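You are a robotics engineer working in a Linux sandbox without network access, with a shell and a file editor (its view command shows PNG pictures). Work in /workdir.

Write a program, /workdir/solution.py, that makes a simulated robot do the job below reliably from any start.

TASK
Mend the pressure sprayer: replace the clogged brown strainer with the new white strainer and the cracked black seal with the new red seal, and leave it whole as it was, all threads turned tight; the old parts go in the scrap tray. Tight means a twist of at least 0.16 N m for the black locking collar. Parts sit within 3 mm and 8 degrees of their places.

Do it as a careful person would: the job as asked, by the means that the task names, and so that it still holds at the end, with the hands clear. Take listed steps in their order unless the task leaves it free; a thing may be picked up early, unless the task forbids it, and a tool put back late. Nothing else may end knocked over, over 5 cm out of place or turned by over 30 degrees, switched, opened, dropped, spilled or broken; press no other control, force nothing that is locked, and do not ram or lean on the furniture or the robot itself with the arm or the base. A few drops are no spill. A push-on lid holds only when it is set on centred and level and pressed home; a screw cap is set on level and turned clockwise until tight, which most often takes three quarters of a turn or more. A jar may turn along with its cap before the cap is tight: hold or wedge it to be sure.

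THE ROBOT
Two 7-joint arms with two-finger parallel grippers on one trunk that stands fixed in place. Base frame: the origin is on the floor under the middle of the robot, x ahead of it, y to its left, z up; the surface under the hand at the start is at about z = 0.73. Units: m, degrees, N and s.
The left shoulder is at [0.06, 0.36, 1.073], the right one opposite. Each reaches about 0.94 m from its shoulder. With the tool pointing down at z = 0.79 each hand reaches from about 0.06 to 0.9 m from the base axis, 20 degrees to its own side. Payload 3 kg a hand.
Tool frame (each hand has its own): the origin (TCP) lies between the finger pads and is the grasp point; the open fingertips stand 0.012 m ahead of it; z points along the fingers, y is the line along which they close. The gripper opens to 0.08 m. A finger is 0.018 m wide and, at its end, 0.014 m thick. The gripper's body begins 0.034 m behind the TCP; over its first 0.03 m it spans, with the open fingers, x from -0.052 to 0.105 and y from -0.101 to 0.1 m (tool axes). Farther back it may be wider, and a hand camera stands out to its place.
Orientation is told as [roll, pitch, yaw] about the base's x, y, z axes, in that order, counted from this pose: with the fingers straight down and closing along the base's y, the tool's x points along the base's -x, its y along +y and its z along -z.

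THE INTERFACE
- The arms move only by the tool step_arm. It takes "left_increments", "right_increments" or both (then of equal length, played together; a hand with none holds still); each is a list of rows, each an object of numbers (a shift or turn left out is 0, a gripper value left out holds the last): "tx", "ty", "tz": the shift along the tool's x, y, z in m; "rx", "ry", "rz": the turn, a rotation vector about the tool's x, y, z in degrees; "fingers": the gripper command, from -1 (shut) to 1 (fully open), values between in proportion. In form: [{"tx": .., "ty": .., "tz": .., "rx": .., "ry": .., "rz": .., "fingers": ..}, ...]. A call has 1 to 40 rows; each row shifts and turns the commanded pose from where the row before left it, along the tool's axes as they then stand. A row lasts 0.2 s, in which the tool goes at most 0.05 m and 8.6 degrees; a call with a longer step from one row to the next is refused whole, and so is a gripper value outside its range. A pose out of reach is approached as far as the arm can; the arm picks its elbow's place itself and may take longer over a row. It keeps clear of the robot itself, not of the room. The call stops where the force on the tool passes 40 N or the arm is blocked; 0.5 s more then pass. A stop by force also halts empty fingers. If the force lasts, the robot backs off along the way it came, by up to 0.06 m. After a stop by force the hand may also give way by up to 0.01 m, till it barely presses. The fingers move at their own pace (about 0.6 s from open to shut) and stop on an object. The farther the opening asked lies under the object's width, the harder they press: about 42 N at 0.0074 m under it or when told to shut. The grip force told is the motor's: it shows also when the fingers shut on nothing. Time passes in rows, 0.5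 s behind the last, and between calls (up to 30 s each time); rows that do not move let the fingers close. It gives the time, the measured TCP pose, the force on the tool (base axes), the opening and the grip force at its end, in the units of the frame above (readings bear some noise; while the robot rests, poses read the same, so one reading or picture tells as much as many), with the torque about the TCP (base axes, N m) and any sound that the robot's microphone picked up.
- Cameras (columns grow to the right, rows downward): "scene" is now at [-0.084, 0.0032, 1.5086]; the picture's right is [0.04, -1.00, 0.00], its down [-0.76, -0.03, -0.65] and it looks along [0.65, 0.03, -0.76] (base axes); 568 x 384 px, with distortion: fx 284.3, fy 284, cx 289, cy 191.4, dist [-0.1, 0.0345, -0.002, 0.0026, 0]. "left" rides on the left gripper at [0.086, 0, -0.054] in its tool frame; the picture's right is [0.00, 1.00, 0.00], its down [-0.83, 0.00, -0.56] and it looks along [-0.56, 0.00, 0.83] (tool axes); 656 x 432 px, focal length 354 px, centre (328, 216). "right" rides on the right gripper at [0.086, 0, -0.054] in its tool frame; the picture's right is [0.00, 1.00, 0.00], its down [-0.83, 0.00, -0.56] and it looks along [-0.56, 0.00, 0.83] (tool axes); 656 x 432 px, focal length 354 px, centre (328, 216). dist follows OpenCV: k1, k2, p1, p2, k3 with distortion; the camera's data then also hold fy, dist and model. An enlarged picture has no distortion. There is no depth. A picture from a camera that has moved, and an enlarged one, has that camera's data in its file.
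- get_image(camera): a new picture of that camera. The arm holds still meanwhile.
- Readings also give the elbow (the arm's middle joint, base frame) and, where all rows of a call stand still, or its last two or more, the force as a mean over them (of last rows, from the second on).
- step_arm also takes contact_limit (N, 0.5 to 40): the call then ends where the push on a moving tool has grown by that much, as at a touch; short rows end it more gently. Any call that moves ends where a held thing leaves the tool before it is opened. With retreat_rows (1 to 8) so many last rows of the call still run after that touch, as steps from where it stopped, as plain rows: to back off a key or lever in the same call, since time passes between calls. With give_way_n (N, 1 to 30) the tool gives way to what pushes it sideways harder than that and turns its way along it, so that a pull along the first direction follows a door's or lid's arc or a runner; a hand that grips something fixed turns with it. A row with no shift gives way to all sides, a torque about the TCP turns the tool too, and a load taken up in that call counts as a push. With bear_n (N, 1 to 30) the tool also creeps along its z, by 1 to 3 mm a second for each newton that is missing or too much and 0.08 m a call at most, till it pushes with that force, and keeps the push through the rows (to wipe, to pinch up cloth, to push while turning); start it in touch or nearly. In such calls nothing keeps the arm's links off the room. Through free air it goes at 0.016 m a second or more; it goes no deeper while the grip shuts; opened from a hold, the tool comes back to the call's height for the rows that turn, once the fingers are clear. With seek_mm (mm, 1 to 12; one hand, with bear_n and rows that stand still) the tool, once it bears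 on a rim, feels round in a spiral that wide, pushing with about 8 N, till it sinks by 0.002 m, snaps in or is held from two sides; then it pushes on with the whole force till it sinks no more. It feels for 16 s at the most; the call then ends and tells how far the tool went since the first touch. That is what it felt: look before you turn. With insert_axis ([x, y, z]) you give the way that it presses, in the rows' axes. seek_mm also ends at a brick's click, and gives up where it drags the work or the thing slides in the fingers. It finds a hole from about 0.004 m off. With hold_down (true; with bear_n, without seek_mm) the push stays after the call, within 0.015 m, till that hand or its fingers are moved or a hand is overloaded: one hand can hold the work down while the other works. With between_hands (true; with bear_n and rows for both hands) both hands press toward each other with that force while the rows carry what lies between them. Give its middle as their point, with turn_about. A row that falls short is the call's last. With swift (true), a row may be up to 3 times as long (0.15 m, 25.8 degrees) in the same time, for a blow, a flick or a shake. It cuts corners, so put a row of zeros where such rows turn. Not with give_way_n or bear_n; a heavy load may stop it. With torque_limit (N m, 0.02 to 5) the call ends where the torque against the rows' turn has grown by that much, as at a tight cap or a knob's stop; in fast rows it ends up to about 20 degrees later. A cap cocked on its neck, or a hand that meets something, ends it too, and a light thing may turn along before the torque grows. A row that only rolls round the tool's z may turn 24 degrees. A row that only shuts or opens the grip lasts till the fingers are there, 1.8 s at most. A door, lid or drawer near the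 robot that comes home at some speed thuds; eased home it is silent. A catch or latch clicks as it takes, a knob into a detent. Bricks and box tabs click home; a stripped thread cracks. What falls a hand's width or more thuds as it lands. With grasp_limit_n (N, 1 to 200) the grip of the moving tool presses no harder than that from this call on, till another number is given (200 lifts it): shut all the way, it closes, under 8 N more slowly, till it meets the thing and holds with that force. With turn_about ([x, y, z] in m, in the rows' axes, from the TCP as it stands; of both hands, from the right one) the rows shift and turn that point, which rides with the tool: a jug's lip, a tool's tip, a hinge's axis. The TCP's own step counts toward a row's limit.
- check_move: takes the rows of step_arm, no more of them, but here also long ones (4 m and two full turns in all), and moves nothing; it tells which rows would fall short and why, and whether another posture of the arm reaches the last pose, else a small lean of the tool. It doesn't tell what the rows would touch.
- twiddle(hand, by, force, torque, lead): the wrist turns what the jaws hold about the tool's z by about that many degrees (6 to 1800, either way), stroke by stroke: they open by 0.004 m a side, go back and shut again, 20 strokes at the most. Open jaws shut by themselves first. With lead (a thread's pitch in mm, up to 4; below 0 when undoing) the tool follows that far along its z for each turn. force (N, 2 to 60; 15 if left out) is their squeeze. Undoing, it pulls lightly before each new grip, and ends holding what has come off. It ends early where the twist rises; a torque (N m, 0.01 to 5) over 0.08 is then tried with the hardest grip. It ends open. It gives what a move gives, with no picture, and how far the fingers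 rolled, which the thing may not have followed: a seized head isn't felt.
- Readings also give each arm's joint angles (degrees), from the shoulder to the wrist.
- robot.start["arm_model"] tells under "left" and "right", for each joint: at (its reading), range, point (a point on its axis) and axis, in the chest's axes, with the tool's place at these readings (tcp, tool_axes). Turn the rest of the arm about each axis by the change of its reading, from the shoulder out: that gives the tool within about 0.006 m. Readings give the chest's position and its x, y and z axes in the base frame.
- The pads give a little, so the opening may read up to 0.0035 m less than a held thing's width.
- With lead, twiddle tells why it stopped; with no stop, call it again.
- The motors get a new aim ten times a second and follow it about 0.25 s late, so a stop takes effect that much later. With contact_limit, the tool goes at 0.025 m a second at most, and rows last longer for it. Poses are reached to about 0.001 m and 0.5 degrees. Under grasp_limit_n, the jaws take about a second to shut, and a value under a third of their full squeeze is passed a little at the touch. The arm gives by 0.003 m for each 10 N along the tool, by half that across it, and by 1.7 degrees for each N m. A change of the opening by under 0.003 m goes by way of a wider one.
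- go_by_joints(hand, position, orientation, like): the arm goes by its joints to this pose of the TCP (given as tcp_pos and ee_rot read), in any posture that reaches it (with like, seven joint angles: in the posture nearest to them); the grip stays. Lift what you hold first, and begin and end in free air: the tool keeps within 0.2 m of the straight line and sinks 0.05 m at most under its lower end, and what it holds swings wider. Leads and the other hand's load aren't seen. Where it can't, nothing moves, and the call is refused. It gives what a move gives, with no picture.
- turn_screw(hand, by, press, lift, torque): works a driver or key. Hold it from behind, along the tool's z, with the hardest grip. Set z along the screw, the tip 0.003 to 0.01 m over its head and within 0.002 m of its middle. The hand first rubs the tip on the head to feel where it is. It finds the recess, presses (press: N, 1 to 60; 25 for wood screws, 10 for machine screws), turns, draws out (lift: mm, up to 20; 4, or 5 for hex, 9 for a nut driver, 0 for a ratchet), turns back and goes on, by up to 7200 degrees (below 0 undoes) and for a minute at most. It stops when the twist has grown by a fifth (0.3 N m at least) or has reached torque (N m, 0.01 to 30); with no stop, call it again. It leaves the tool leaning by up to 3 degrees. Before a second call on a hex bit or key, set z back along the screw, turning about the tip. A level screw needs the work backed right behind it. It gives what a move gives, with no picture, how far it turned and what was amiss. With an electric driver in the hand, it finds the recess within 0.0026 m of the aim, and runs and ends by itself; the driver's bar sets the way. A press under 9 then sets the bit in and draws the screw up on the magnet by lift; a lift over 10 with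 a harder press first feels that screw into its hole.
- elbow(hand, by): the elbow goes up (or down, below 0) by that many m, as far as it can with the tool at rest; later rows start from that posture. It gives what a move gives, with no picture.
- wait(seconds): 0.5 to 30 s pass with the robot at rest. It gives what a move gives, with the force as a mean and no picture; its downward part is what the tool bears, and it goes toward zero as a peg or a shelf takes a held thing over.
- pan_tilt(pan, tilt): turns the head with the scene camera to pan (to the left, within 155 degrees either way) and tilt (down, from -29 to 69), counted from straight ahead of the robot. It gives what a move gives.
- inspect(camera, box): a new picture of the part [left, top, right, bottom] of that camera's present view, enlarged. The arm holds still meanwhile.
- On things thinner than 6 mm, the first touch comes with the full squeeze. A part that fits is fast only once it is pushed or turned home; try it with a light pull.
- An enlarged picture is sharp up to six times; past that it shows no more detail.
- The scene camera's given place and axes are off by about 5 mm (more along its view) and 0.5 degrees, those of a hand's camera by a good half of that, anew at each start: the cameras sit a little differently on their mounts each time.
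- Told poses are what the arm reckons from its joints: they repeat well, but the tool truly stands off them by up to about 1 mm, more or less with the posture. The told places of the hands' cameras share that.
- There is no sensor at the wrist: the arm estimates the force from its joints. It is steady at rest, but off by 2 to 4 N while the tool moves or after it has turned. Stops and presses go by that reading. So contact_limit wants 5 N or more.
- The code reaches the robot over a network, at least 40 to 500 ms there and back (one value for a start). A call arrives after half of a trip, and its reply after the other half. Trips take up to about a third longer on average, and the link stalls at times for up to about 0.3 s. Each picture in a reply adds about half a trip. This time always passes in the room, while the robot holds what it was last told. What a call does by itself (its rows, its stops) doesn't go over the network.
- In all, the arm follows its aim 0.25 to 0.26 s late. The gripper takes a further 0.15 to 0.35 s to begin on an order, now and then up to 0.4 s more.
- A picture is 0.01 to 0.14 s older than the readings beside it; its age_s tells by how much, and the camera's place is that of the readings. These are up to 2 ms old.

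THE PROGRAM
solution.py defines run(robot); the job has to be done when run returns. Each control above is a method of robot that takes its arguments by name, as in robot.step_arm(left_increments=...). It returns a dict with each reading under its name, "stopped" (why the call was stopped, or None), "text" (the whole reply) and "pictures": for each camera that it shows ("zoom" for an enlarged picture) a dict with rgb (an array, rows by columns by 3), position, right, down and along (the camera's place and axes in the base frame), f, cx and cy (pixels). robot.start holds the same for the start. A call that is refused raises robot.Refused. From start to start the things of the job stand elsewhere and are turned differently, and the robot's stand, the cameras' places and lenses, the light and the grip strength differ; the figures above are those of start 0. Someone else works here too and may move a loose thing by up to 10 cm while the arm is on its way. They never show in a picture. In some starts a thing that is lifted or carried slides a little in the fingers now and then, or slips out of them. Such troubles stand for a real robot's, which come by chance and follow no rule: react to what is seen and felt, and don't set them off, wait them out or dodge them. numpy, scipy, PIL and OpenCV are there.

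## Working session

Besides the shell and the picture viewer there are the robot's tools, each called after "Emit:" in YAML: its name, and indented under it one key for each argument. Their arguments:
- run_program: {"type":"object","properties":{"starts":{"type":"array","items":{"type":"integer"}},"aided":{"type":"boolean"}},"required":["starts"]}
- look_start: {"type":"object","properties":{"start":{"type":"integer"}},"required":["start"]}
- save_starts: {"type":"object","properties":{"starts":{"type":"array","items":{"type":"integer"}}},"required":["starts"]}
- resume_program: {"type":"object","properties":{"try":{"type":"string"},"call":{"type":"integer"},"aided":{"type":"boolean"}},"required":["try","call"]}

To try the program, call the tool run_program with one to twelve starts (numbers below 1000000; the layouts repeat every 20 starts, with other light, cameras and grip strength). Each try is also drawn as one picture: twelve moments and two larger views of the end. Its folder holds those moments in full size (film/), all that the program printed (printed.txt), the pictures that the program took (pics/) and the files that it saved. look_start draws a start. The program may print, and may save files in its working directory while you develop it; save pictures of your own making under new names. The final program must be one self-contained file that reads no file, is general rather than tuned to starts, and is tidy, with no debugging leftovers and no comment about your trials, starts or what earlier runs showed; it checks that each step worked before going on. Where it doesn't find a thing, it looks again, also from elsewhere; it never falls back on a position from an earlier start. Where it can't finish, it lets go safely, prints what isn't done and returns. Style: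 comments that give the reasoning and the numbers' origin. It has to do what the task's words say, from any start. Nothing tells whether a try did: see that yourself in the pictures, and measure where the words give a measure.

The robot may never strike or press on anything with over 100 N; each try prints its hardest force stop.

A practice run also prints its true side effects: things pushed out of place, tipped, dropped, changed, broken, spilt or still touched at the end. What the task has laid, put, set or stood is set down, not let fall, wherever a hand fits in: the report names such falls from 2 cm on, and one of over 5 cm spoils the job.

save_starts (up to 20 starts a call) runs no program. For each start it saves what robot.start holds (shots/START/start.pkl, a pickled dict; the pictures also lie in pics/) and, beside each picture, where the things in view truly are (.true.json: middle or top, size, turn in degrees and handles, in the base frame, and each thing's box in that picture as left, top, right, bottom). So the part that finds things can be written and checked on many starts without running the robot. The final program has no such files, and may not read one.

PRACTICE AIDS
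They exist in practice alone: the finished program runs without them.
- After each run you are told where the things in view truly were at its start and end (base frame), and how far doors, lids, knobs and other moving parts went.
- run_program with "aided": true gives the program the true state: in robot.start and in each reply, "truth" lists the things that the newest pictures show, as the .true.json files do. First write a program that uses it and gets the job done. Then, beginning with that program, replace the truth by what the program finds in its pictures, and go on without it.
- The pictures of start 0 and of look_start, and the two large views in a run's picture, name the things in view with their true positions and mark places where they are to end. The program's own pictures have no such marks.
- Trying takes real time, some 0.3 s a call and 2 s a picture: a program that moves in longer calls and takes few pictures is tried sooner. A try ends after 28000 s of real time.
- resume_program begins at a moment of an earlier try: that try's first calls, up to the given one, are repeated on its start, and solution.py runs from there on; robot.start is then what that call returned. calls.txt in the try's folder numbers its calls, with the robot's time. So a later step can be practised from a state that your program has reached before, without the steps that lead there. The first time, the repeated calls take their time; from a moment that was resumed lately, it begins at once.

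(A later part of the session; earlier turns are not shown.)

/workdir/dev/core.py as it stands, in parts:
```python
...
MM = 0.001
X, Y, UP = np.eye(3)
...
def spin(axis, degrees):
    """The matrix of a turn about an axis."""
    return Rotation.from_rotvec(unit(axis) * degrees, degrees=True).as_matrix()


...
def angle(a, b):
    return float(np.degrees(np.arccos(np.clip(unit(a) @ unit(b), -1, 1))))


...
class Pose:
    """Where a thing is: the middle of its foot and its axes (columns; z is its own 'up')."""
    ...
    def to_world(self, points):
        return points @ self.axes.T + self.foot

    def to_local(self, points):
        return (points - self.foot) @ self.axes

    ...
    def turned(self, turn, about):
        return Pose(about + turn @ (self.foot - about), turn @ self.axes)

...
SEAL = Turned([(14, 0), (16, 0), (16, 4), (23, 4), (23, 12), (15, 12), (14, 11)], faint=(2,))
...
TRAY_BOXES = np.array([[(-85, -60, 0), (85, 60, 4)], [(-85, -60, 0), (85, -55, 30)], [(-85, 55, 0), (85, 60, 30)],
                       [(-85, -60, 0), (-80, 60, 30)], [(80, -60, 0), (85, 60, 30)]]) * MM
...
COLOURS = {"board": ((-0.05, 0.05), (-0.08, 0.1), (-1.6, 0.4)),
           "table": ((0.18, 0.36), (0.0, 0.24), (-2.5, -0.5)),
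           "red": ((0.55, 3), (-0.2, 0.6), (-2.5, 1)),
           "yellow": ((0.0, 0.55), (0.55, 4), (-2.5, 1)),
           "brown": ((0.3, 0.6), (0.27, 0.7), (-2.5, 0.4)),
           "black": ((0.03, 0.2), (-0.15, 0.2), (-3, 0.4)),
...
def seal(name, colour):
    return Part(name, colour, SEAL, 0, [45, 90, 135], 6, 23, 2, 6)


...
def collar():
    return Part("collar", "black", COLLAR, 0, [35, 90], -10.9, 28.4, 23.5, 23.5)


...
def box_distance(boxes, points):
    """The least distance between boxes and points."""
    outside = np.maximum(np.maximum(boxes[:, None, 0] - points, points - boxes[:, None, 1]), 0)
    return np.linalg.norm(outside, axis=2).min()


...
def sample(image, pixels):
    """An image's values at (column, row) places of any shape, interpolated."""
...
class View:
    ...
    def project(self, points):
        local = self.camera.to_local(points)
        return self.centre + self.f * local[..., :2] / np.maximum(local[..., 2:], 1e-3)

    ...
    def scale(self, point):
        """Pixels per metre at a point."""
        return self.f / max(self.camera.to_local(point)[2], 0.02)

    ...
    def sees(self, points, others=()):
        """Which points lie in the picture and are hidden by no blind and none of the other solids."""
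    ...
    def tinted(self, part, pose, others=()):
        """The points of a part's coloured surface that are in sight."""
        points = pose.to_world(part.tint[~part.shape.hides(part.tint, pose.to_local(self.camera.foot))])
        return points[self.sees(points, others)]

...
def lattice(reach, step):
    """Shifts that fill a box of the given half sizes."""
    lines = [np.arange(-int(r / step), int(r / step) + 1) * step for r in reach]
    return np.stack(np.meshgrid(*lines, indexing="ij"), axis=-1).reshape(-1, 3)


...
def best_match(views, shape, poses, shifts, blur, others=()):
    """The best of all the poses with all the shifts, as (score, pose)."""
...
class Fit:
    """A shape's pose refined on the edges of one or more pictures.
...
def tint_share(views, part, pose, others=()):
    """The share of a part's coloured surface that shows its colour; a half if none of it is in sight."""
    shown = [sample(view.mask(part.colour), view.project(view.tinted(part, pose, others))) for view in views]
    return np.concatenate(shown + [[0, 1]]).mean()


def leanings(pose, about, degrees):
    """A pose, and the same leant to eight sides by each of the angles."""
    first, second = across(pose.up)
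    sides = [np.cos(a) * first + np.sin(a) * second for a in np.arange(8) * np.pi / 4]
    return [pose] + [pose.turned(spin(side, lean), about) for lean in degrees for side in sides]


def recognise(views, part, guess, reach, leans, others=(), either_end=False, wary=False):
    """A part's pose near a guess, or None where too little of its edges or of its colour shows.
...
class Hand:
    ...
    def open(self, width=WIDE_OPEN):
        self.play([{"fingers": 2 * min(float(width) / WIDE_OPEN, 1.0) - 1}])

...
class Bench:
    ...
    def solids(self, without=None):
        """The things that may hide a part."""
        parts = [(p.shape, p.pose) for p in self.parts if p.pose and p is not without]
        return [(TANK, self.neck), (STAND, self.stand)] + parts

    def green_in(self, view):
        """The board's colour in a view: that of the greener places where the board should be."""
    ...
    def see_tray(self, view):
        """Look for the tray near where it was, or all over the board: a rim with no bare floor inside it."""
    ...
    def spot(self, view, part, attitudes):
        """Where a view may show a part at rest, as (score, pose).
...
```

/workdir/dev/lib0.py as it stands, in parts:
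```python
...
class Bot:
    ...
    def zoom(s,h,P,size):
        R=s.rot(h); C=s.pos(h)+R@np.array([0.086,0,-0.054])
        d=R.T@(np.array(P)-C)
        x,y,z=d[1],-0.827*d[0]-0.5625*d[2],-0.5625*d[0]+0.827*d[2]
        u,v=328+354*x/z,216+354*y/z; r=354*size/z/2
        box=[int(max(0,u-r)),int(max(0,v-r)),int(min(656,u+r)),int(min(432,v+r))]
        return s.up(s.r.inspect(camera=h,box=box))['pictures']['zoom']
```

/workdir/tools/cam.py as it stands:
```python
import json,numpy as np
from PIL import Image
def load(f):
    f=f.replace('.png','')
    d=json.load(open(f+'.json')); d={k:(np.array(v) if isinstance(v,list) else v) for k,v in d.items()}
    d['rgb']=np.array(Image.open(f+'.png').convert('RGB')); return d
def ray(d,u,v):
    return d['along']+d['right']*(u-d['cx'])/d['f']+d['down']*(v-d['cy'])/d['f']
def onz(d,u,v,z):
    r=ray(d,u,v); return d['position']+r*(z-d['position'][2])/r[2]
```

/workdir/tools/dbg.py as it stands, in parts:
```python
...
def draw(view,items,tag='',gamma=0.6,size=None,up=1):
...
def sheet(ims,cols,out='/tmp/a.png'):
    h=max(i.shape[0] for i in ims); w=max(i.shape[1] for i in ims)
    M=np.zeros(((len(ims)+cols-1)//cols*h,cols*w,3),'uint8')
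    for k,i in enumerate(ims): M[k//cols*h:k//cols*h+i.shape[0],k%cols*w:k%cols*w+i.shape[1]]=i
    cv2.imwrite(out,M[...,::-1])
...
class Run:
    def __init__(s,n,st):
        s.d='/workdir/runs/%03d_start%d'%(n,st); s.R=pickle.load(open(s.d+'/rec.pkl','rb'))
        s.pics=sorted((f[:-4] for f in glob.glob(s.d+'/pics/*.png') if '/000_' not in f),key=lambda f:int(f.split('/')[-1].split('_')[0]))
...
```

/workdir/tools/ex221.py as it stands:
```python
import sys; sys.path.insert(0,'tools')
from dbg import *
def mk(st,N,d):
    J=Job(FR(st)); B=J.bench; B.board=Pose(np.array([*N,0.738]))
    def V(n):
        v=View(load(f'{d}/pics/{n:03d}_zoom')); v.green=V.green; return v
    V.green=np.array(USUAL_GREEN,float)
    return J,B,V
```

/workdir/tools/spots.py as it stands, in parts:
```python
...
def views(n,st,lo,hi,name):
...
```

View /tmp/a.png

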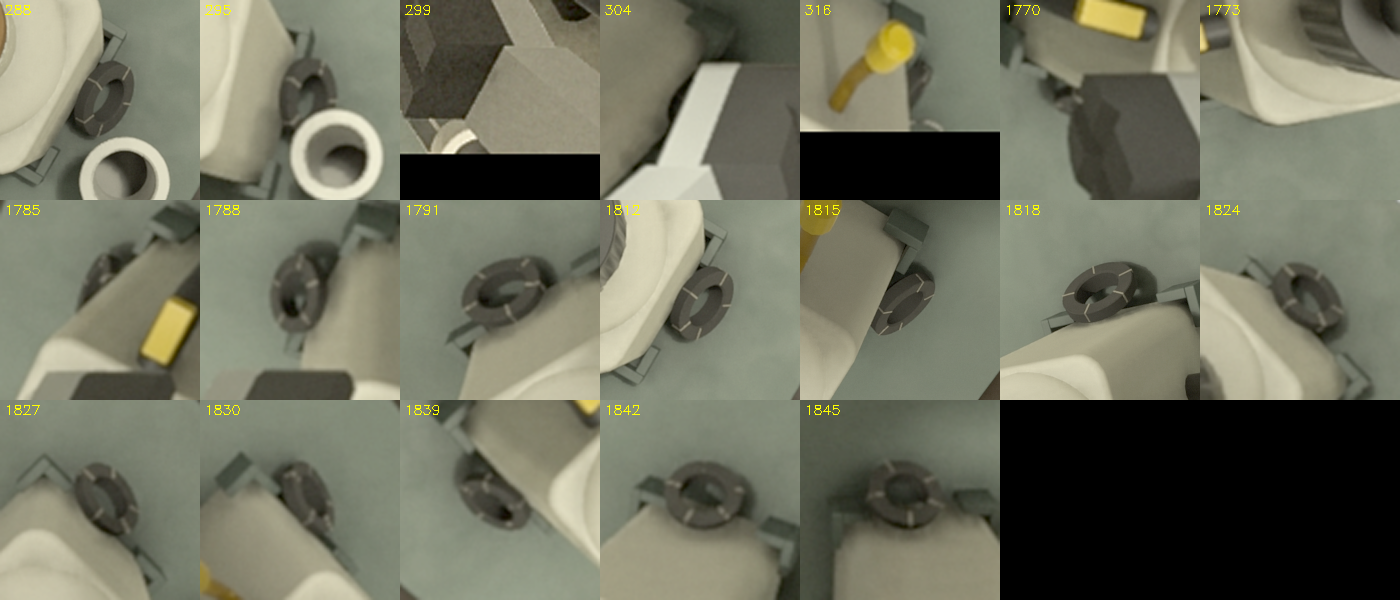

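```bash
cd /workdir; ./py - <<'EOF'
import sys; sys.path.insert(0,'tools')
from ex221 import *
d='runs/035_start221'
J,B,V=mk(221,(0.455,0.09),d)
V.green=B.green_in(V(357))
p=J.old_seal
v=V(1850)
T=recognise([v],p,Pose(np.array([0.515,0.085,0.76]),spin(Y,60)),[.02]*3,(10,20))
mid=T.to_world(SEAL.middle); print(mid*1000,T.up)
ims=[]
for n in (288,1812,1815,1818,1850):
  for flip in (0,180):
    v=V(n)
    G=T.turned(spin(T.axes[:,0],flip),mid)
    _,q=best_match([v],SEAL,leanings(G,mid,[4,8]),lattice([.012,.012,.004],MM),.7*MM,B.solids()); fit=Fit([v],SEAL,q,3*MM,5,B.solids())
    print(n,flip,'true %.2f %.2f'%(fit.score,fit.share),fit.pose.up,(fit.pose.to_world(SEAL.middle)-mid)/MM)
    c=np.int32(v.project(mid)*3); h=int(v.scale(mid)*.04*3)
    for it in ([[]] if flip==0 else [])+[[(SEAL,fit.pose,B.solids())]]:
        im=np.pad(draw(v,it,gamma=.6,up=3),((900,900),(900,900),(0,0)))[c[1]+900-h:c[1]+900+h,c[0]+900-h:c[0]+900+h]
        im=cv2.resize(im,(280,280),interpolation=cv2.INTER_AREA); cv2.putText(im,str(n),(4,14),0,.45,(255,255,0)); ims.append(im)
sheet(ims[0::3]+ims[1::3]+ims[2::3],5)
EOF
```

```text
[511.42 100.23 756.99] [ 0.86 -0.06  0.51]
288 0 true 0.44 0.69 [0.86 0.01 0.51] [ 1.74  2.46 -5.94]
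288 180 true 0.28 0.32 [-0.84 -0.03 -0.55] [ 0.63  2.32 -0.19]
1812 0 true 0.46 0.65 [ 0.86 -0.06  0.51] [ 2.33 -0.65 -5.28]
1812 180 true 0.37 0.35 [-0.82  0.05 -0.58] [ 0.8  -0.56 -2.21]
1815 0 true 0.40 0.66 [ 0.86 -0.07  0.51] [ 2.47 -3.14 -1.72]
1815 180 true 0.25 0.37 [-0.89  0.15 -0.42] [ 6.22 -2.94  1.83]
1818 0 true 0.47 0.71 [ 0.85 -0.06  0.52] [ 5.26  2.1  -5.04]
1818 180 true 0.22 0.37 [-0.87  0.09 -0.48] [ 5.04 -0.7  -1.62]
1850 0 true 0.56 0.93 [ 0.85 -0.06  0.52] [-0.13  0.   -0.03]
1850 180 true 0.48 0.58 [-0.84  0.   -0.54] [ 3.03 -0.24  1.69]
```

View /tmp/a.png

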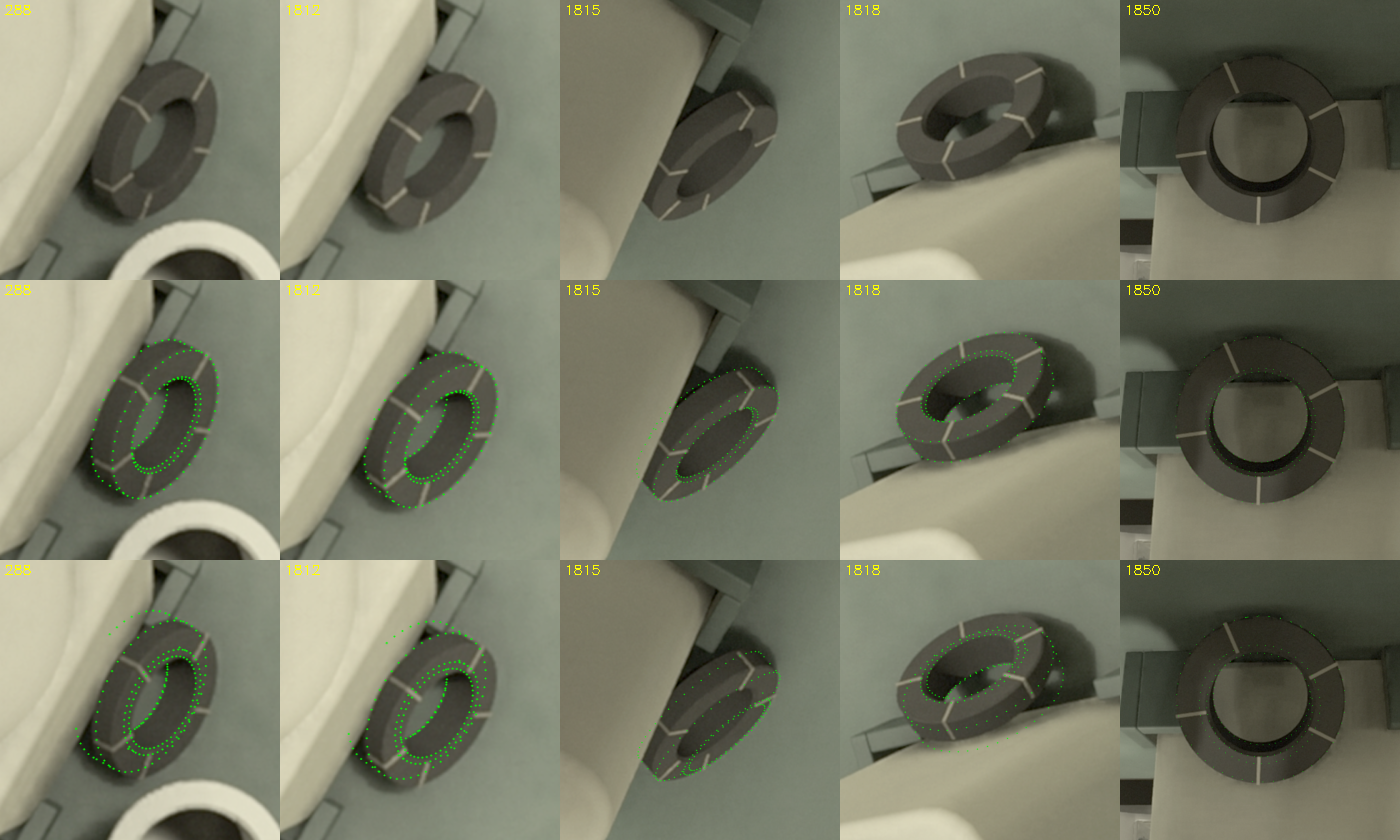

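```bash
cd /workdir; cat dev/aid.py | head -120; ls -d runs/03[234]* | wc -l; grep -l "old seal slipped" runs/*/printed.txt | tr '\n' ' '
```

```text
# ---- dev helpers
import pickle, time as _time, sys as _sys
LOG=open('log.txt','w')
def fmt(x):
    if isinstance(x,np.ndarray): return '['+' '.join('%.1f'%v for v in x)+']'
    return '%.2f'%x if isinstance(x,(float,np.floating)) else str(x)
def log(*a):
    print('#%d %.0fs'%(SPY.n,SPY.t),*map(fmt,a),file=LOG,flush=True)
TRACK=[]
class Spy:
    def __init__(s,r):
        global SPY; SPY=s
        s.r=r; s.start=r.start; s.Refused=r.Refused; s.T={}; s.t=0; s.n=0; s.pic=0; s.fresh=set(); s.note(r.start); s.hook=None
    def note(s,x):
        s.fresh={t['name'] for t in x.get('truth') or []}
        for t in x.get('truth') or []:
            if 'centre' in t: s.T[t['name']]=t
        s.t=x.get('time_s',s.t); s.last=x
        if 'left_elbow' in x: TRACK.append([s.n,s.t]+[v for h in ('left','right') for k in ('_tcp_pos','_elbow','_joint angles') for v in x[h+k]])
    def __getattr__(s,k):
        def f(**kw):
            s.n+=1
            if s.hook: kw=s.hook(k,kw) or kw
            x=getattr(s.r,k)(**kw); s.note(x)
            for p in (x.get('pictures') or {}).values(): p['seq']=s.pic; s.pic+=1
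            L=[l[:130] for l in x['text'].split('\n') if l and not l.startswith(('left_','right_','time_s','chest','head pan','left joints allow','right joints allow','stops so far','every row','hardest press'))]
            if L and k not in ('inspect','get_image','wait'): log('     >',k,' | '.join(L).replace('the force on the tool changed by as much as was asked','TOUCH').split('; the commanded')[0])
            return x
        return f
NAMES={'old strainer':'brown strainer','new strainer':'white strainer','old seal':'black seal','new seal':'red seal','pump':'air pump','collar':'collar'}
def terr(part,pose):
    for n in SPY.fresh:
        if NAMES[part.name] in n and n in SPY.T: return 'err '+fmt((pose.to_world(part.shape.middle)-SPY.T[n]['centre'])/MM)+' ttilt %s'%SPY.T[n].get('tilt')
    return ''
REC=[]
def _p(p): return None if p is None else (p.foot.copy(),p.axes.copy())
def _v(v): return dict(seq=v.seq,cam=_p(v.camera),blinds=[(_p(a),b,c) for a,b,c in v.blinds],green=v.green)
def _s(s): return next(k for k,v in globals().items() if v is s)
_vi=View.__init__
def vi(self,picture,*a,**k): _vi(self,picture,*a,**k); self.seq=picture.get('seq')
View.__init__=vi
_fi=Fit.__init__; LAST=[None]
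def fi(self,views,shape,pose,shift,turn,others=(),*a,**k):
    _fi(self,views,shape,pose,shift,turn,others,*a,**k); f=_sys._getframe(1); who=f.f_code.co_name; LAST[0]=self
    if who in ('spot',): return
    REC.append(dict(who=who,n=SPY.n,views=[_v(v) for v in views],shape=_s(shape),guess=_p(pose),pose=_p(self.pose),share=self.share,score=self.score,others=[(_s(s),_p(p)) for s,p in others],
                    part=getattr(f.f_locals.get('part'),'name',None),first=_p(f.f_locals.get('guess')),truth={n:SPY.T[n] for n in SPY.fresh if n in SPY.T}))
    if who not in ('recognise','check_grip'): log('   fit r%d'%(len(REC)-1),who,_s(shape),self.share,(self.pose.foot-JOB.bench.neck.foot)/MM,'tilt',angle(self.pose.up,UP))
Fit.__init__=fi
_rec=recognise
def recognise(views,part,guess,reach,leans=(),others=(),**k):
    n=len(REC); r=_rec(views,part,guess,reach,leans,others,**k); i=max(range(n,len(REC)),key=lambda i:REC[i]['score']); F=REC[i]; p=Pose(*F['pose'])
    log('   rec r%d'%i,_sys._getframe(1).f_code.co_name,part.name,'OK' if r else 'NO',F['share'],'sc',*[x['score'] for x in REC[n:]],'tint',float(tint_share(views,part,p,others)),(p.foot-JOB.bench.neck.foot)/MM,'tilt',angle(p.up,UP),terr(part,p)); return r
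_cg=Hand.check_grip
def cg(self,*a,**k):
    g=self.grip; r=_cg(self,*a,**k); log('   grip r%d'%(len(REC)-1),self.part.name,LAST[0].share,self.grip.foot/MM,'was',g.foot/MM,'lean',np.degrees(self.grip.up[:2]),terr(self.part,self.pose@self.grip)); return r
Hand.check_grip=cg
def trace(cls,name,after=None):
    f=getattr(cls,name)
    def g(self,*a,**k):
        if not after: log(name,*[x.name for x in a if hasattr(x,'name')])
        try: r=f(self,*a,**k)
        except (Mishap,Trouble) as e:
            if not getattr(e,'seen',0): e.seen=1; log('!!!',type(e).__name__,e)
            raise
        if after: log('  ',name,*after(self,r,*a))
        return r
    setattr(cls,name,g)
for n in ('find','find_tray','pick_up','take','hand_over','put_down','lower_into','lift_off','unscrew','tighten','scrap','install','take_off_collar','take_out_pump','clear_hands','check_tray'): trace(Job,n)
trace(Hand,'feel',lambda h,r,*a:(np.linalg.norm(a[0])/MM,'left',r/MM,'off',(h.pose.foot-h.aim.foot)/MM,'F',np.array(SPY.last[h.name+'_ft_force'])))
trace(Hand,'shut',lambda h,r,*a:(h.name,r,h.width/MM))
trace(Job,'calibrate',lambda j,r,h:(h.name,r/MM,h.mount.foot/MM))
trace(Job,'turn_collar',lambda j,r,h,s,d,t:(d,'turned',h.angles(h.pose)[2]-h.angles(s)[2],'M',SPY.last[h.name+'_wrist_torque'][2],'F',np.array(SPY.last[h.name+'_ft_force'])))
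def _ch(j,r,h,room,*a):
    REC.append(dict(who='room',views=[_v(v) for v in room.views],board=_p(j.bench.board),tray=_p(j.bench.tray),leaflet=_p(j.bench.leaflet),parts=[_p(p.pose) for p in j.bench.parts],tops=np.float16(room.tops),corner=room.corner,pts=r[1].to_world(r[2]).astype('float32') if r else None))
    return ('r%d'%(len(REC)-1),h.name)+(('cost',r[0]/MM,'clear',room.clearance(r[1].to_world(r[2]))/MM,h.angles(r[1]),(r[1].foot-j.bench.board.foot)/MM,*([np.array(r[3:])/MM] if len(r)>4 else [])) if r else ('NONE',))
trace(Job,'choose',_ch)
trace(Job,'take',lambda j,r,h,p,pose,way,rad:('way',way))
_ri=Room.__init__
def ri(self,bench,views,*a,**k): _ri(self,bench,views,*a,**k); self.views=views
Room.__init__=ri
_ji=Job.__init__
def ji(self,robot):
    global JOB; JOB=self; _ji(self,robot)
Job.__init__=ji
_run=run
def run(robot):
    spy=Spy(robot)
    if 'INJECT' in globals(): INJECT(spy)
    try: _run(spy)
    finally: log('end cpu',_time.process_time(),[l for l in spy.last['text'].split('\n') if 'hardest' in l]); pickle.dump(REC,open('rec.pkl','wb')); np.save('track.npy',np.array(TRACK))

_co=Job.comes_off
def co(self,hand):
    am=np.argmin
    def spy(x,*a,**k):
        if isinstance(x,list) and len(x)==21: log('   comes_off rise',int(am(x))-2,'min %.3f at0 %.3f at7 %.3f max %.3f'%(min(x),x[2],x[9],max(x)))
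        return am(x,*a,**k)
    np.argmin=spy
    try: r=_co(self,hand)
    finally: np.argmin=am
    log('   comes_off ->',r); return r
Job.comes_off=co
36
runs/019_start46/printed.txt runs/019_start50/printed.txt runs/019_start53/printed.txt runs/020_start38/printed.txt runs/020_start42/printed.txt runs/020_start53/printed.txt runs/022_start30/printed.txt runs/022_start37/printed.txt runs/024_start72/printed.txt runs/024_start75/printed.txt runs/024_start76/printed.txt runs/025_start88/printed.txt runs/025_start91/printed.txt runs/025_start95/printed.txt runs/028_start100/printed.txt runs/028_start101/printed.txt runs/028_start111/printed.txt runs/035_start216/printed.txt runs/035_start221/printed.txt 
```

```bash
cd /workdir; cat > tools/blackstat.py <<'EOF'
import sys; sys.path.insert(0,'tools')
from dbg import *
import os,re
out=[]
for d in sorted(glob.glob('runs/0*_start*')):
    n,st=map(int,re.findall(r'\d+',d))
    if n<19 or not os.path.exists(d+'/rec.pkl'): continue
    try: R=Run(n,st)
    except Exception as e: continue
    for k,r in enumerate(R.R):
        if r.get('part') in ('old seal','collar') and r['who'] in ('recognise',) and r['score']>.42 and r['share']>.62 and r['pose'][0][2]<.9:
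            try: x=R[k]
            except Exception as e: break
            part=seal('old seal','black') if r['part']=='old seal' else collar()
            v=x.views[0]
            image=np.log((cv2.GaussianBlur(v.smooth,(0,0),1)+4)/(v.green+4))
            val=np.dstack([image[...,0]-image[...,1],image[...,1]-image[...,2],image.mean(axis=2)]).astype('float32')
            px=v.project(v.tinted(part,x.pose,x.others))
            if len(px)<10: continue
            s=sample(val,px); mid=x.pose.to_world(part.shape.middle)
            c=np.int32(v.project(mid)); h=int(v.scale(mid)*.04); im=np.pad(draw(v,[]),((500,500),(500,500),(0,0)))[c[1]+500-h:c[1]+500+h,c[0]+500-h:c[0]+500+h]
            out.append(dict(n=n,st=st,k=k,part=r['part'],score=r['score'],share=r['share'],s=s,im=cv2.resize(im,(110,110),interpolation=cv2.INTER_AREA),tilt=angle(x.pose.up,UP)))
pickle.dump(out,open('/tmp/black.pkl','wb'))
for name in ('old seal','collar'):
    o=[a for a in out if a['part']==name]
    m=np.array([np.median(a['s'][:,2]) for a in o]); print(name,len(o),np.percentile(m,[0,5,25,50,75,90,95,98,100]))
o=sorted([a for a in out if a['part']=='old seal'],key=lambda a:-np.median(a['s'][:,2]))[:48]+sorted([a for a in out if a['part']=='collar'],key=lambda a:-np.median(a['s'][:,2]))[:24]
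for a in o: cv2.putText(a['im'],'%.2f %.2f'%(np.median(a['s'][:,2]),a['score']),(2,12),0,.4,(255,255,0))
sheet([a['im'] for a in o],12)
EOF
time ./py tools/blackstat.py
```

```text
old seal 406 [-1.89 -1.42 -0.94 -0.74 -0.57 -0.04  0.17  0.4   0.67]
collar 505 [-2.11 -1.54 -1.2  -0.88 -0.43 -0.15 -0.08  0.02  0.33]
real	0m51.927s
user	0m29.951s
sys	0m1.544s
```

View /tmp/a.png

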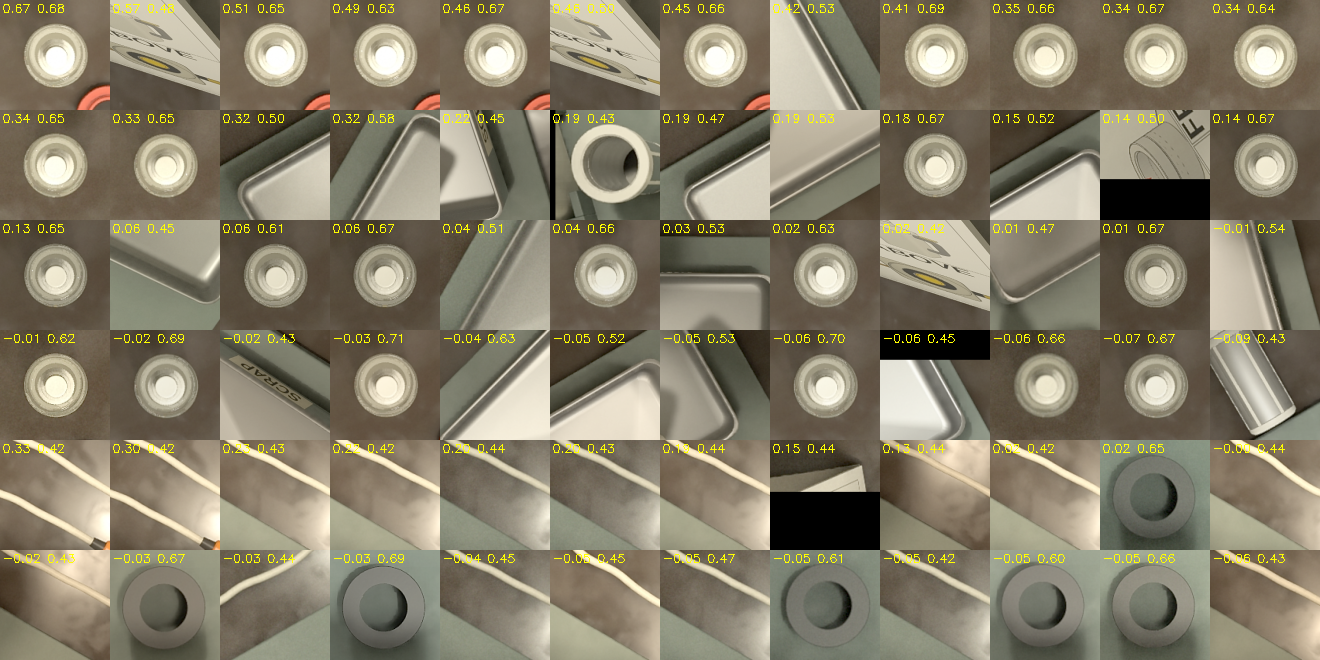

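```bash
cd /workdir; ./py - <<'EOF'
import sys; sys.path.insert(0,'tools')
from dbg import *
out=pickle.load(open('/tmp/black.pkl','rb'))
o=sorted([a for a in out if a['part']=='old seal'],key=lambda a:-np.median(a['s'][:,2]))[48:120]
for a in o: cv2.putText(a['im'],'%.2f %.2f'%(np.median(a['s'][:,2]),np.percentile(a['s'][:,2],80)),(2,12),0,.4,(255,255,0))
sheet([a['im'] for a in o],12)
EOF
```

```text
(no output)
```

View /tmp/a.png

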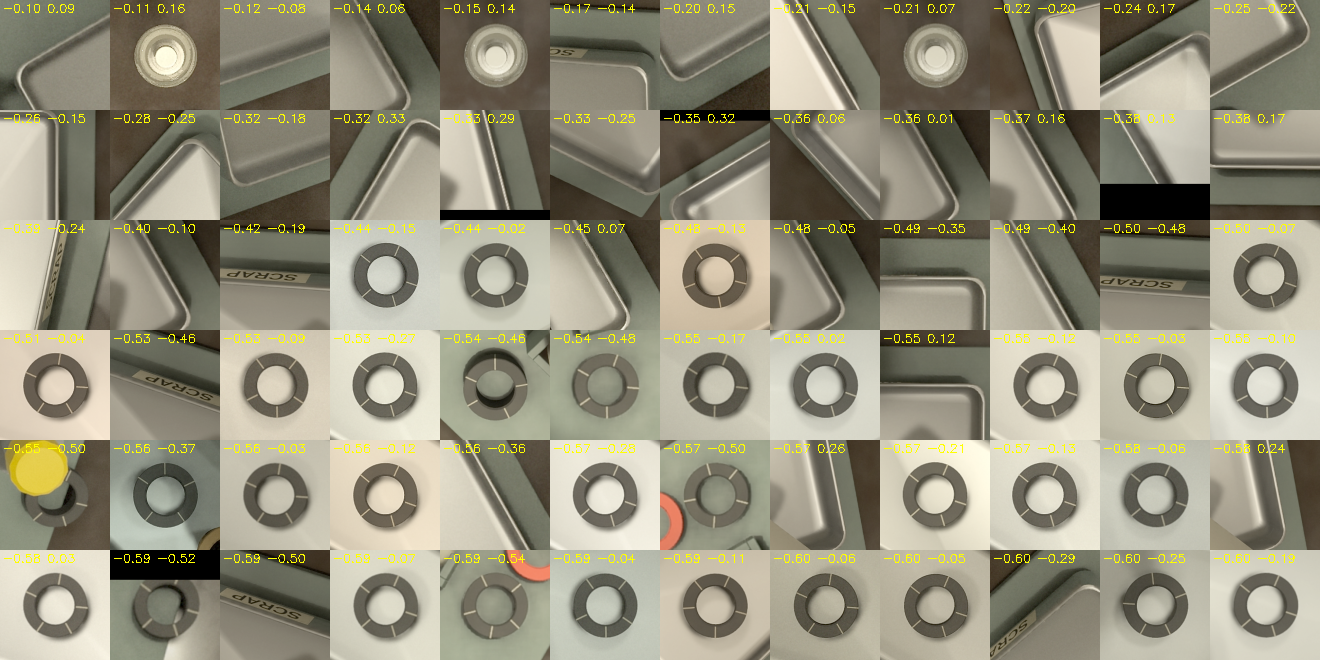

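```bash
cd /workdir; sed -e "s/r\['pose'\]\[0\]\[2\]<.9/r['pose'][0][2]>.9 and r['part']=='old seal'/; s#/tmp/black.pkl#/tmp/black2.pkl#; s/for name in ('old seal','collar')/for name in ('old seal',)/" tools/blackstat.py > /tmp/bs2.py; ./py /tmp/bs2.py; ./py - <<'EOF'
import sys; sys.path.insert(0,'tools')
from dbg import *
import os,re
def tint(a,lim):
    s=a['s']; return np.mean((s[:,0]>.03)&(s[:,0]<.2)&(s[:,1]>-.15)&(s[:,1]<.2)&(s[:,2]<lim))
for f in ('/tmp/black2.pkl','/tmp/black.pkl'):
    out=[a for a in pickle.load(open(f,'rb')) if a['part']=='old seal' and (a['tilt']<12 or a['tilt']>168) and np.median(a['s'][:,2])<-.25]
    for lim in (.4,0,-.1,-.2,-.3): print(f,len(out),lim,np.percentile([tint(a,lim) for a in out],[0,1,5,25,50]))
    print('scores',np.percentile([a['score'] for a in out],[0,1,5,25,50]))
# two-view finds
for d in sorted(glob.glob('runs/0*_start*')):
    n,st=map(int,re.findall(r'\d+',d))
    if n<19 or not os.path.exists(d+'/rec.pkl'): continue
    R=pickle.load(open(d+'/rec.pkl','rb'))
    trays=[(k,r['tray']) for k,r in enumerate(R) if r.get('tray')]
    for k,r in enumerate(R):
        if r['who']=='look_for' and r['share']>.5 and trays:
            T=Pose(*min(trays,key=lambda t:abs(t[0]-k))[1]); P=Pose(*r['pose']); sh=getattr(core,r['shape'])
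            m=T.to_local(P.to_world(sh.middle)); dist=box_distance(TRAY_BOXES[1:],m[None])
            if dist<.012: print(n,st,k,r['part'],'%.2f %.2f'%(r['score'],r['share']),m/MM,round(dist/MM,1),round(angle(P.up,UP)))
EOF
```

```text
old seal 120 [-2.1  -1.89 -1.75 -1.66 -1.57 -1.48 -1.38 -1.02 -0.76]
/tmp/black2.pkl 120 0.4 [0.   0.   0.47 0.78 0.87]
/tmp/black2.pkl 120 0 [0.   0.   0.47 0.78 0.87]
/tmp/black2.pkl 120 -0.1 [0.   0.   0.47 0.78 0.87]
/tmp/black2.pkl 120 -0.2 [0.   0.   0.47 0.78 0.87]
/tmp/black2.pkl 120 -0.3 [0.   0.   0.47 0.78 0.87]
scores [0.43 0.44 0.47 0.51 0.53]
/tmp/black.pkl 271 0.4 [0.67 0.9  0.96 1.   1.  ]
/tmp/black.pkl 271 0 [0.67 0.79 0.84 0.92 0.98]
/tmp/black.pkl 271 -0.1 [0.66 0.73 0.77 0.86 0.95]
/tmp/black.pkl 271 -0.2 [0.65 0.7  0.73 0.81 0.92]
/tmp/black.pkl 271 -0.3 [0.61 0.66 0.69 0.77 0.89]
scores [0.42 0.43 0.45 0.62 0.66]
20 30 79 old seal 0.45 0.52 [45.01 59.97 18.49] 0.0 65
20 30 300 old seal 0.50 0.56 [-90.29  21.86  13.38] 5.3 118
20 30 367 old seal 0.43 0.54 [-3.27 56.28  6.7 ] 0.0 73
20 30 418 old seal 0.46 0.59 [46.24 54.79  4.04] 0.2 70
20 38 80 old seal 0.34 0.52 [11.63 63.81 23.78] 3.8 65
20 53 199 old seal 0.46 0.54 [45.77 64.98 26.08] 5.0 67
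20 53 240 old seal 0.41 0.53 [42.13 60.79 15.44] 0.8 64
20 53 289 old seal 0.57 0.65 [-86.7   17.37  12.1 ] 1.7 99
```

```bash
cd /workdir; cat > /tmp/t1.py <<'EOF'
import sys; sys.path.insert(0,'tools')
from ex221 import *
def tint(a,lim):
    s=a['s']; return np.mean((s[:,0]>.03)&(s[:,0]<.2)&(s[:,1]>-.15)&(s[:,1]<.2)&(s[:,2]<lim))
for a in pickle.load(open('/tmp/black2.pkl','rb')):
    if tint(a,0)<.62: print(a['n'],a['st'],a['k'],round(tint(a,0),2),round(a['score'],2),np.percentile(a['s'],[20,50,80],axis=0).T.ravel())
d='runs/035_start221'
J,B,V=mk(221,(0.455,0.09),d)
V.green=B.green_in(V(357))
p=J.old_seal; B.see_tray(V(341))
fs=sorted(glob.glob(d+'/pics/*zoom.json'),key=lambda f:int(f.split('/')[-1].split('_')[0]))
ims=[]
for f in fs:
    n=int(f.split('/')[-1].split('_')[0])
    if not (n in (288,295,1788,1791,1812,1827) or 1865<n<1925): continue
    mid=np.array([.513,.1,.754]) if n<1860 else np.array([0.381,-0.165,0.765])
    v=V(n)
    if not v.sees(mid[None],B.solids())[0]: continue
    v.green=B.green_in(v); s=f'{n} {round(v.f)} {v.camera.foot-mid}'
    for lim in (.4,-.2):
        COLOURS['black']=((0.03, 0.2), (-0.15, 0.2), (-3, lim)); v.masks={}
        t=time.time(); found=B.spot(v,p,p.attitudes)
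        rank=[(i,float(round(s,2)),q) for i,(s,q) in enumerate(found) if np.linalg.norm(q.to_world(SEAL.middle)-mid)<.025][:1]
        s+=f' | {[r[:2] for r in rank]} {np.round([s for s,_ in found[:2]],2)} {time.time()-t:.0f}s'
        if rank and v.f>500:
            r=recognise([v],p,rank[0][2],(4*MM,4*MM,0),(10,20),B.solids(),either_end=True)
            if r: fit=Fit([v],SEAL,r,MM,1); s+=' %.2f %.2f t%.2f %d'%(fit.score,fit.share,tint_share([v],p,r,B.solids()),angle(r.up,UP))
    print(s)
    c=np.int32(v.project(mid)); h=int(v.scale(mid)*.06); im=np.pad(draw(v,[],gamma=.6),((400,400),(400,400),(0,0)))[c[1]+400-h:c[1]+400+h,c[0]+400-h:c[0]+400+h]
    im=cv2.resize(im,(160,160),interpolation=cv2.INTER_CUBIC); cv2.putText(im,str(n),(4,14),0,.45,(255,255,0)); ims.append(im)
sheet(ims[6:],8)
EOF
./py /tmp/t1.py
```

```text
19 40 32 0.59 0.55 [ 0.15  0.18  0.21  0.04  0.12  0.17 -1.82 -1.63 -1.48]
19 46 35 0.49 0.49 [ 0.15  0.18  0.21  0.04  0.13  0.18 -2.09 -1.91 -1.72]
19 50 43 0.0 0.44 [ 0.41  0.43  0.46  0.44  0.54  0.61 -1.55 -1.13 -0.99]
19 53 38 0.52 0.5 [ 0.14  0.18  0.21  0.04  0.12  0.18 -1.83 -1.65 -1.56]
20 53 35 0.57 0.47 [ 0.14  0.18  0.21  0.04  0.11  0.18 -1.86 -1.65 -1.54]
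23 62 38 0.6 0.5 [ 0.14  0.18  0.22  0.06  0.11  0.17 -1.97 -1.75 -1.59]
24 75 73 0.0 0.47 [ 0.41  0.44  0.45  0.38  0.5   0.57 -1.57 -1.12 -0.82]
24 76 50 0.01 0.5 [ 0.41  0.43  0.46  0.37  0.51  0.58 -1.3  -0.96 -0.6 ]
25 81 34 0.53 0.43 [ 0.14  0.18  0.21  0.05  0.11  0.17 -1.81 -1.66 -1.56]
25 88 152 0.0 0.54 [ 0.41  0.44  0.46  0.38  0.47  0.58 -1.33 -0.95 -0.48]
25 91 138 0.0 0.49 [ 0.4   0.42  0.44  0.4   0.46  0.54 -1.2  -0.76 -0.45]
25 95 55 0.0 0.49 [ 0.4   0.43  0.44  0.41  0.49  0.53 -1.53 -1.14 -0.92]
29 112 45 0.59 0.48 [ 0.13  0.17  0.21  0.05  0.11  0.17 -1.88 -1.67 -1.56]
29 120 45 0.56 0.51 [ 0.13  0.17  0.22 -0.    0.12  0.16 -2.03 -1.85 -1.69]
33 161 34 0.5 0.47 [ 0.15  0.18  0.22  0.04  0.12  0.16 -1.99 -1.76 -1.65]
288 796 [ 0.01 -0.01  0.43] | [] [0.38 0.36] 1s | [(0, 0.27)] [0.27 0.22] 1s
295 354 [ 0.07 -0.06  0.43] | [] [0.43 0.42] 6s | [(21, 0.2)] [0.36 0.32] 3s
1788 354 [ 0.09 -0.34  0.43] | [(8, 0.34)] [0.48 0.47] 9s | [(0, 0.34)] [0.34 0.33] 6s
1791 354 [ 0.09 -0.09  0.43] | [(10, 0.3)] [0.44 0.43] 5s | [(8, 0.3)] [0.44 0.38] 5s
1812 796 [ 0.01 -0.01  0.43] | [(0, 0.29)] [0.29 0.28] 2s 0.40 0.46 t0.96 92 | [(0, 0.38)] [0.38 0.24] 2s 0.47 0.64 t0.98 58
1827 354 [0.05 0.08 0.43] | [(0, 0.42)] [0.42 0.4 ] 7s | [(0, 0.42)] [0.42 0.35] 4s
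1871 646 [0.   0.05 0.42] | [(10, 0.31)] [0.43 0.43] 2s 0.53 0.91 t0.96 88 | [(3, 0.31)] [0.43 0.38] 1s
1873 988 [0.   0.05 0.42] | [(6, 0.33)] [0.43 0.39] 1s 0.58 0.97 t0.97 89 | [(0, 0.33)] [0.33 0.26] 1s 0.58 0.97 t0.88 89
1877 660 [0.   0.01 0.42] | [(6, 0.29)] [0.42 0.41] 2s 0.55 0.96 t0.95 89 | [(14, 0.18)] [0.38 0.31] 1s 0.55 0.96 t0.90 89
1880 1384 [-0.25  0.2   0.42] | [(0, 0.31)] [0.31 0.31] 1s 0.53 0.63 t0.97 91 | [(0, 0.31)] [0.31 0.31] 1s 0.53 0.63 t0.94 91
1883 1379 [ 0.14 -0.06  0.42] | [(2, 0.24)] [0.26 0.26] 1s 0.59 0.87 t0.94 90 | [(1, 0.24)] [0.25 0.24] 1s 0.59 0.87 t0.92 90
1886 1384 [-0.18 -0.12  0.42] | [(0, 0.36)] [0.36 0.29] 1s 0.58 0.83 t0.67 89 | [(0, 0.36)] [0.36 0.28] 1s 0.58 0.83 t0.64 89
1889 1384 [0.07 0.26 0.42] | [] [0.3  0.28] 1s | [] [0.28 0.23] 1s
1893 648 [0.   0.05 0.42] | [(5, 0.36)] [0.44 0.43] 1s 0.56 0.89 t0.96 89 | [(2, 0.36)] [0.42 0.37] 1s
1898 648 [0.   0.05 0.42] | [(5, 0.35)] [0.44 0.42] 1s 0.57 0.90 t0.96 89 | [(3, 0.35)] [0.37 0.36] 1s
1901 354 [-0.09  0.05  0.42] | [(36, 0.27)] [0.45 0.43] 9s | [(20, 0.27)] [0.41 0.36] 6s
1905 354 [ 0.05 -0.03  0.42] | [(16, 0.31)] [0.44 0.41] 6s | [(2, 0.28)] [0.32 0.28] 5s
1908 354 [0.05 0.13 0.42] | [(24, 0.26)] [0.42 0.41] 5s | [(14, 0.26)] [0.41 0.41] 4s
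1911 354 [0.   0.3  0.42] | [(96, 0.18)] [0.48 0.46] 6s | [(60, 0.16)] [0.39 0.38] 5s
1914 354 [-0.21  0.17  0.42] | [(10, 0.31)] [0.41 0.4 ] 8s | [(1, 0.31)] [0.34 0.31] 5s
1917 354 [-0.18 -0.03  0.42] | [(13, 0.34)] [0.46 0.46] 7s | [(30, 0.22)] [0.41 0.38] 4s
1920 354 [ 0.03 -0.04  0.42] | [(16, 0.28)] [0.43 0.42] 5s | [(29, 0.18)] [0.35 0.35] 4s
1923 354 [ 0.22 -0.07  0.42] | [(11, 0.31)] [0.5  0.47] 10s | [(2, 0.31)] [0.35 0.33] 6s
```

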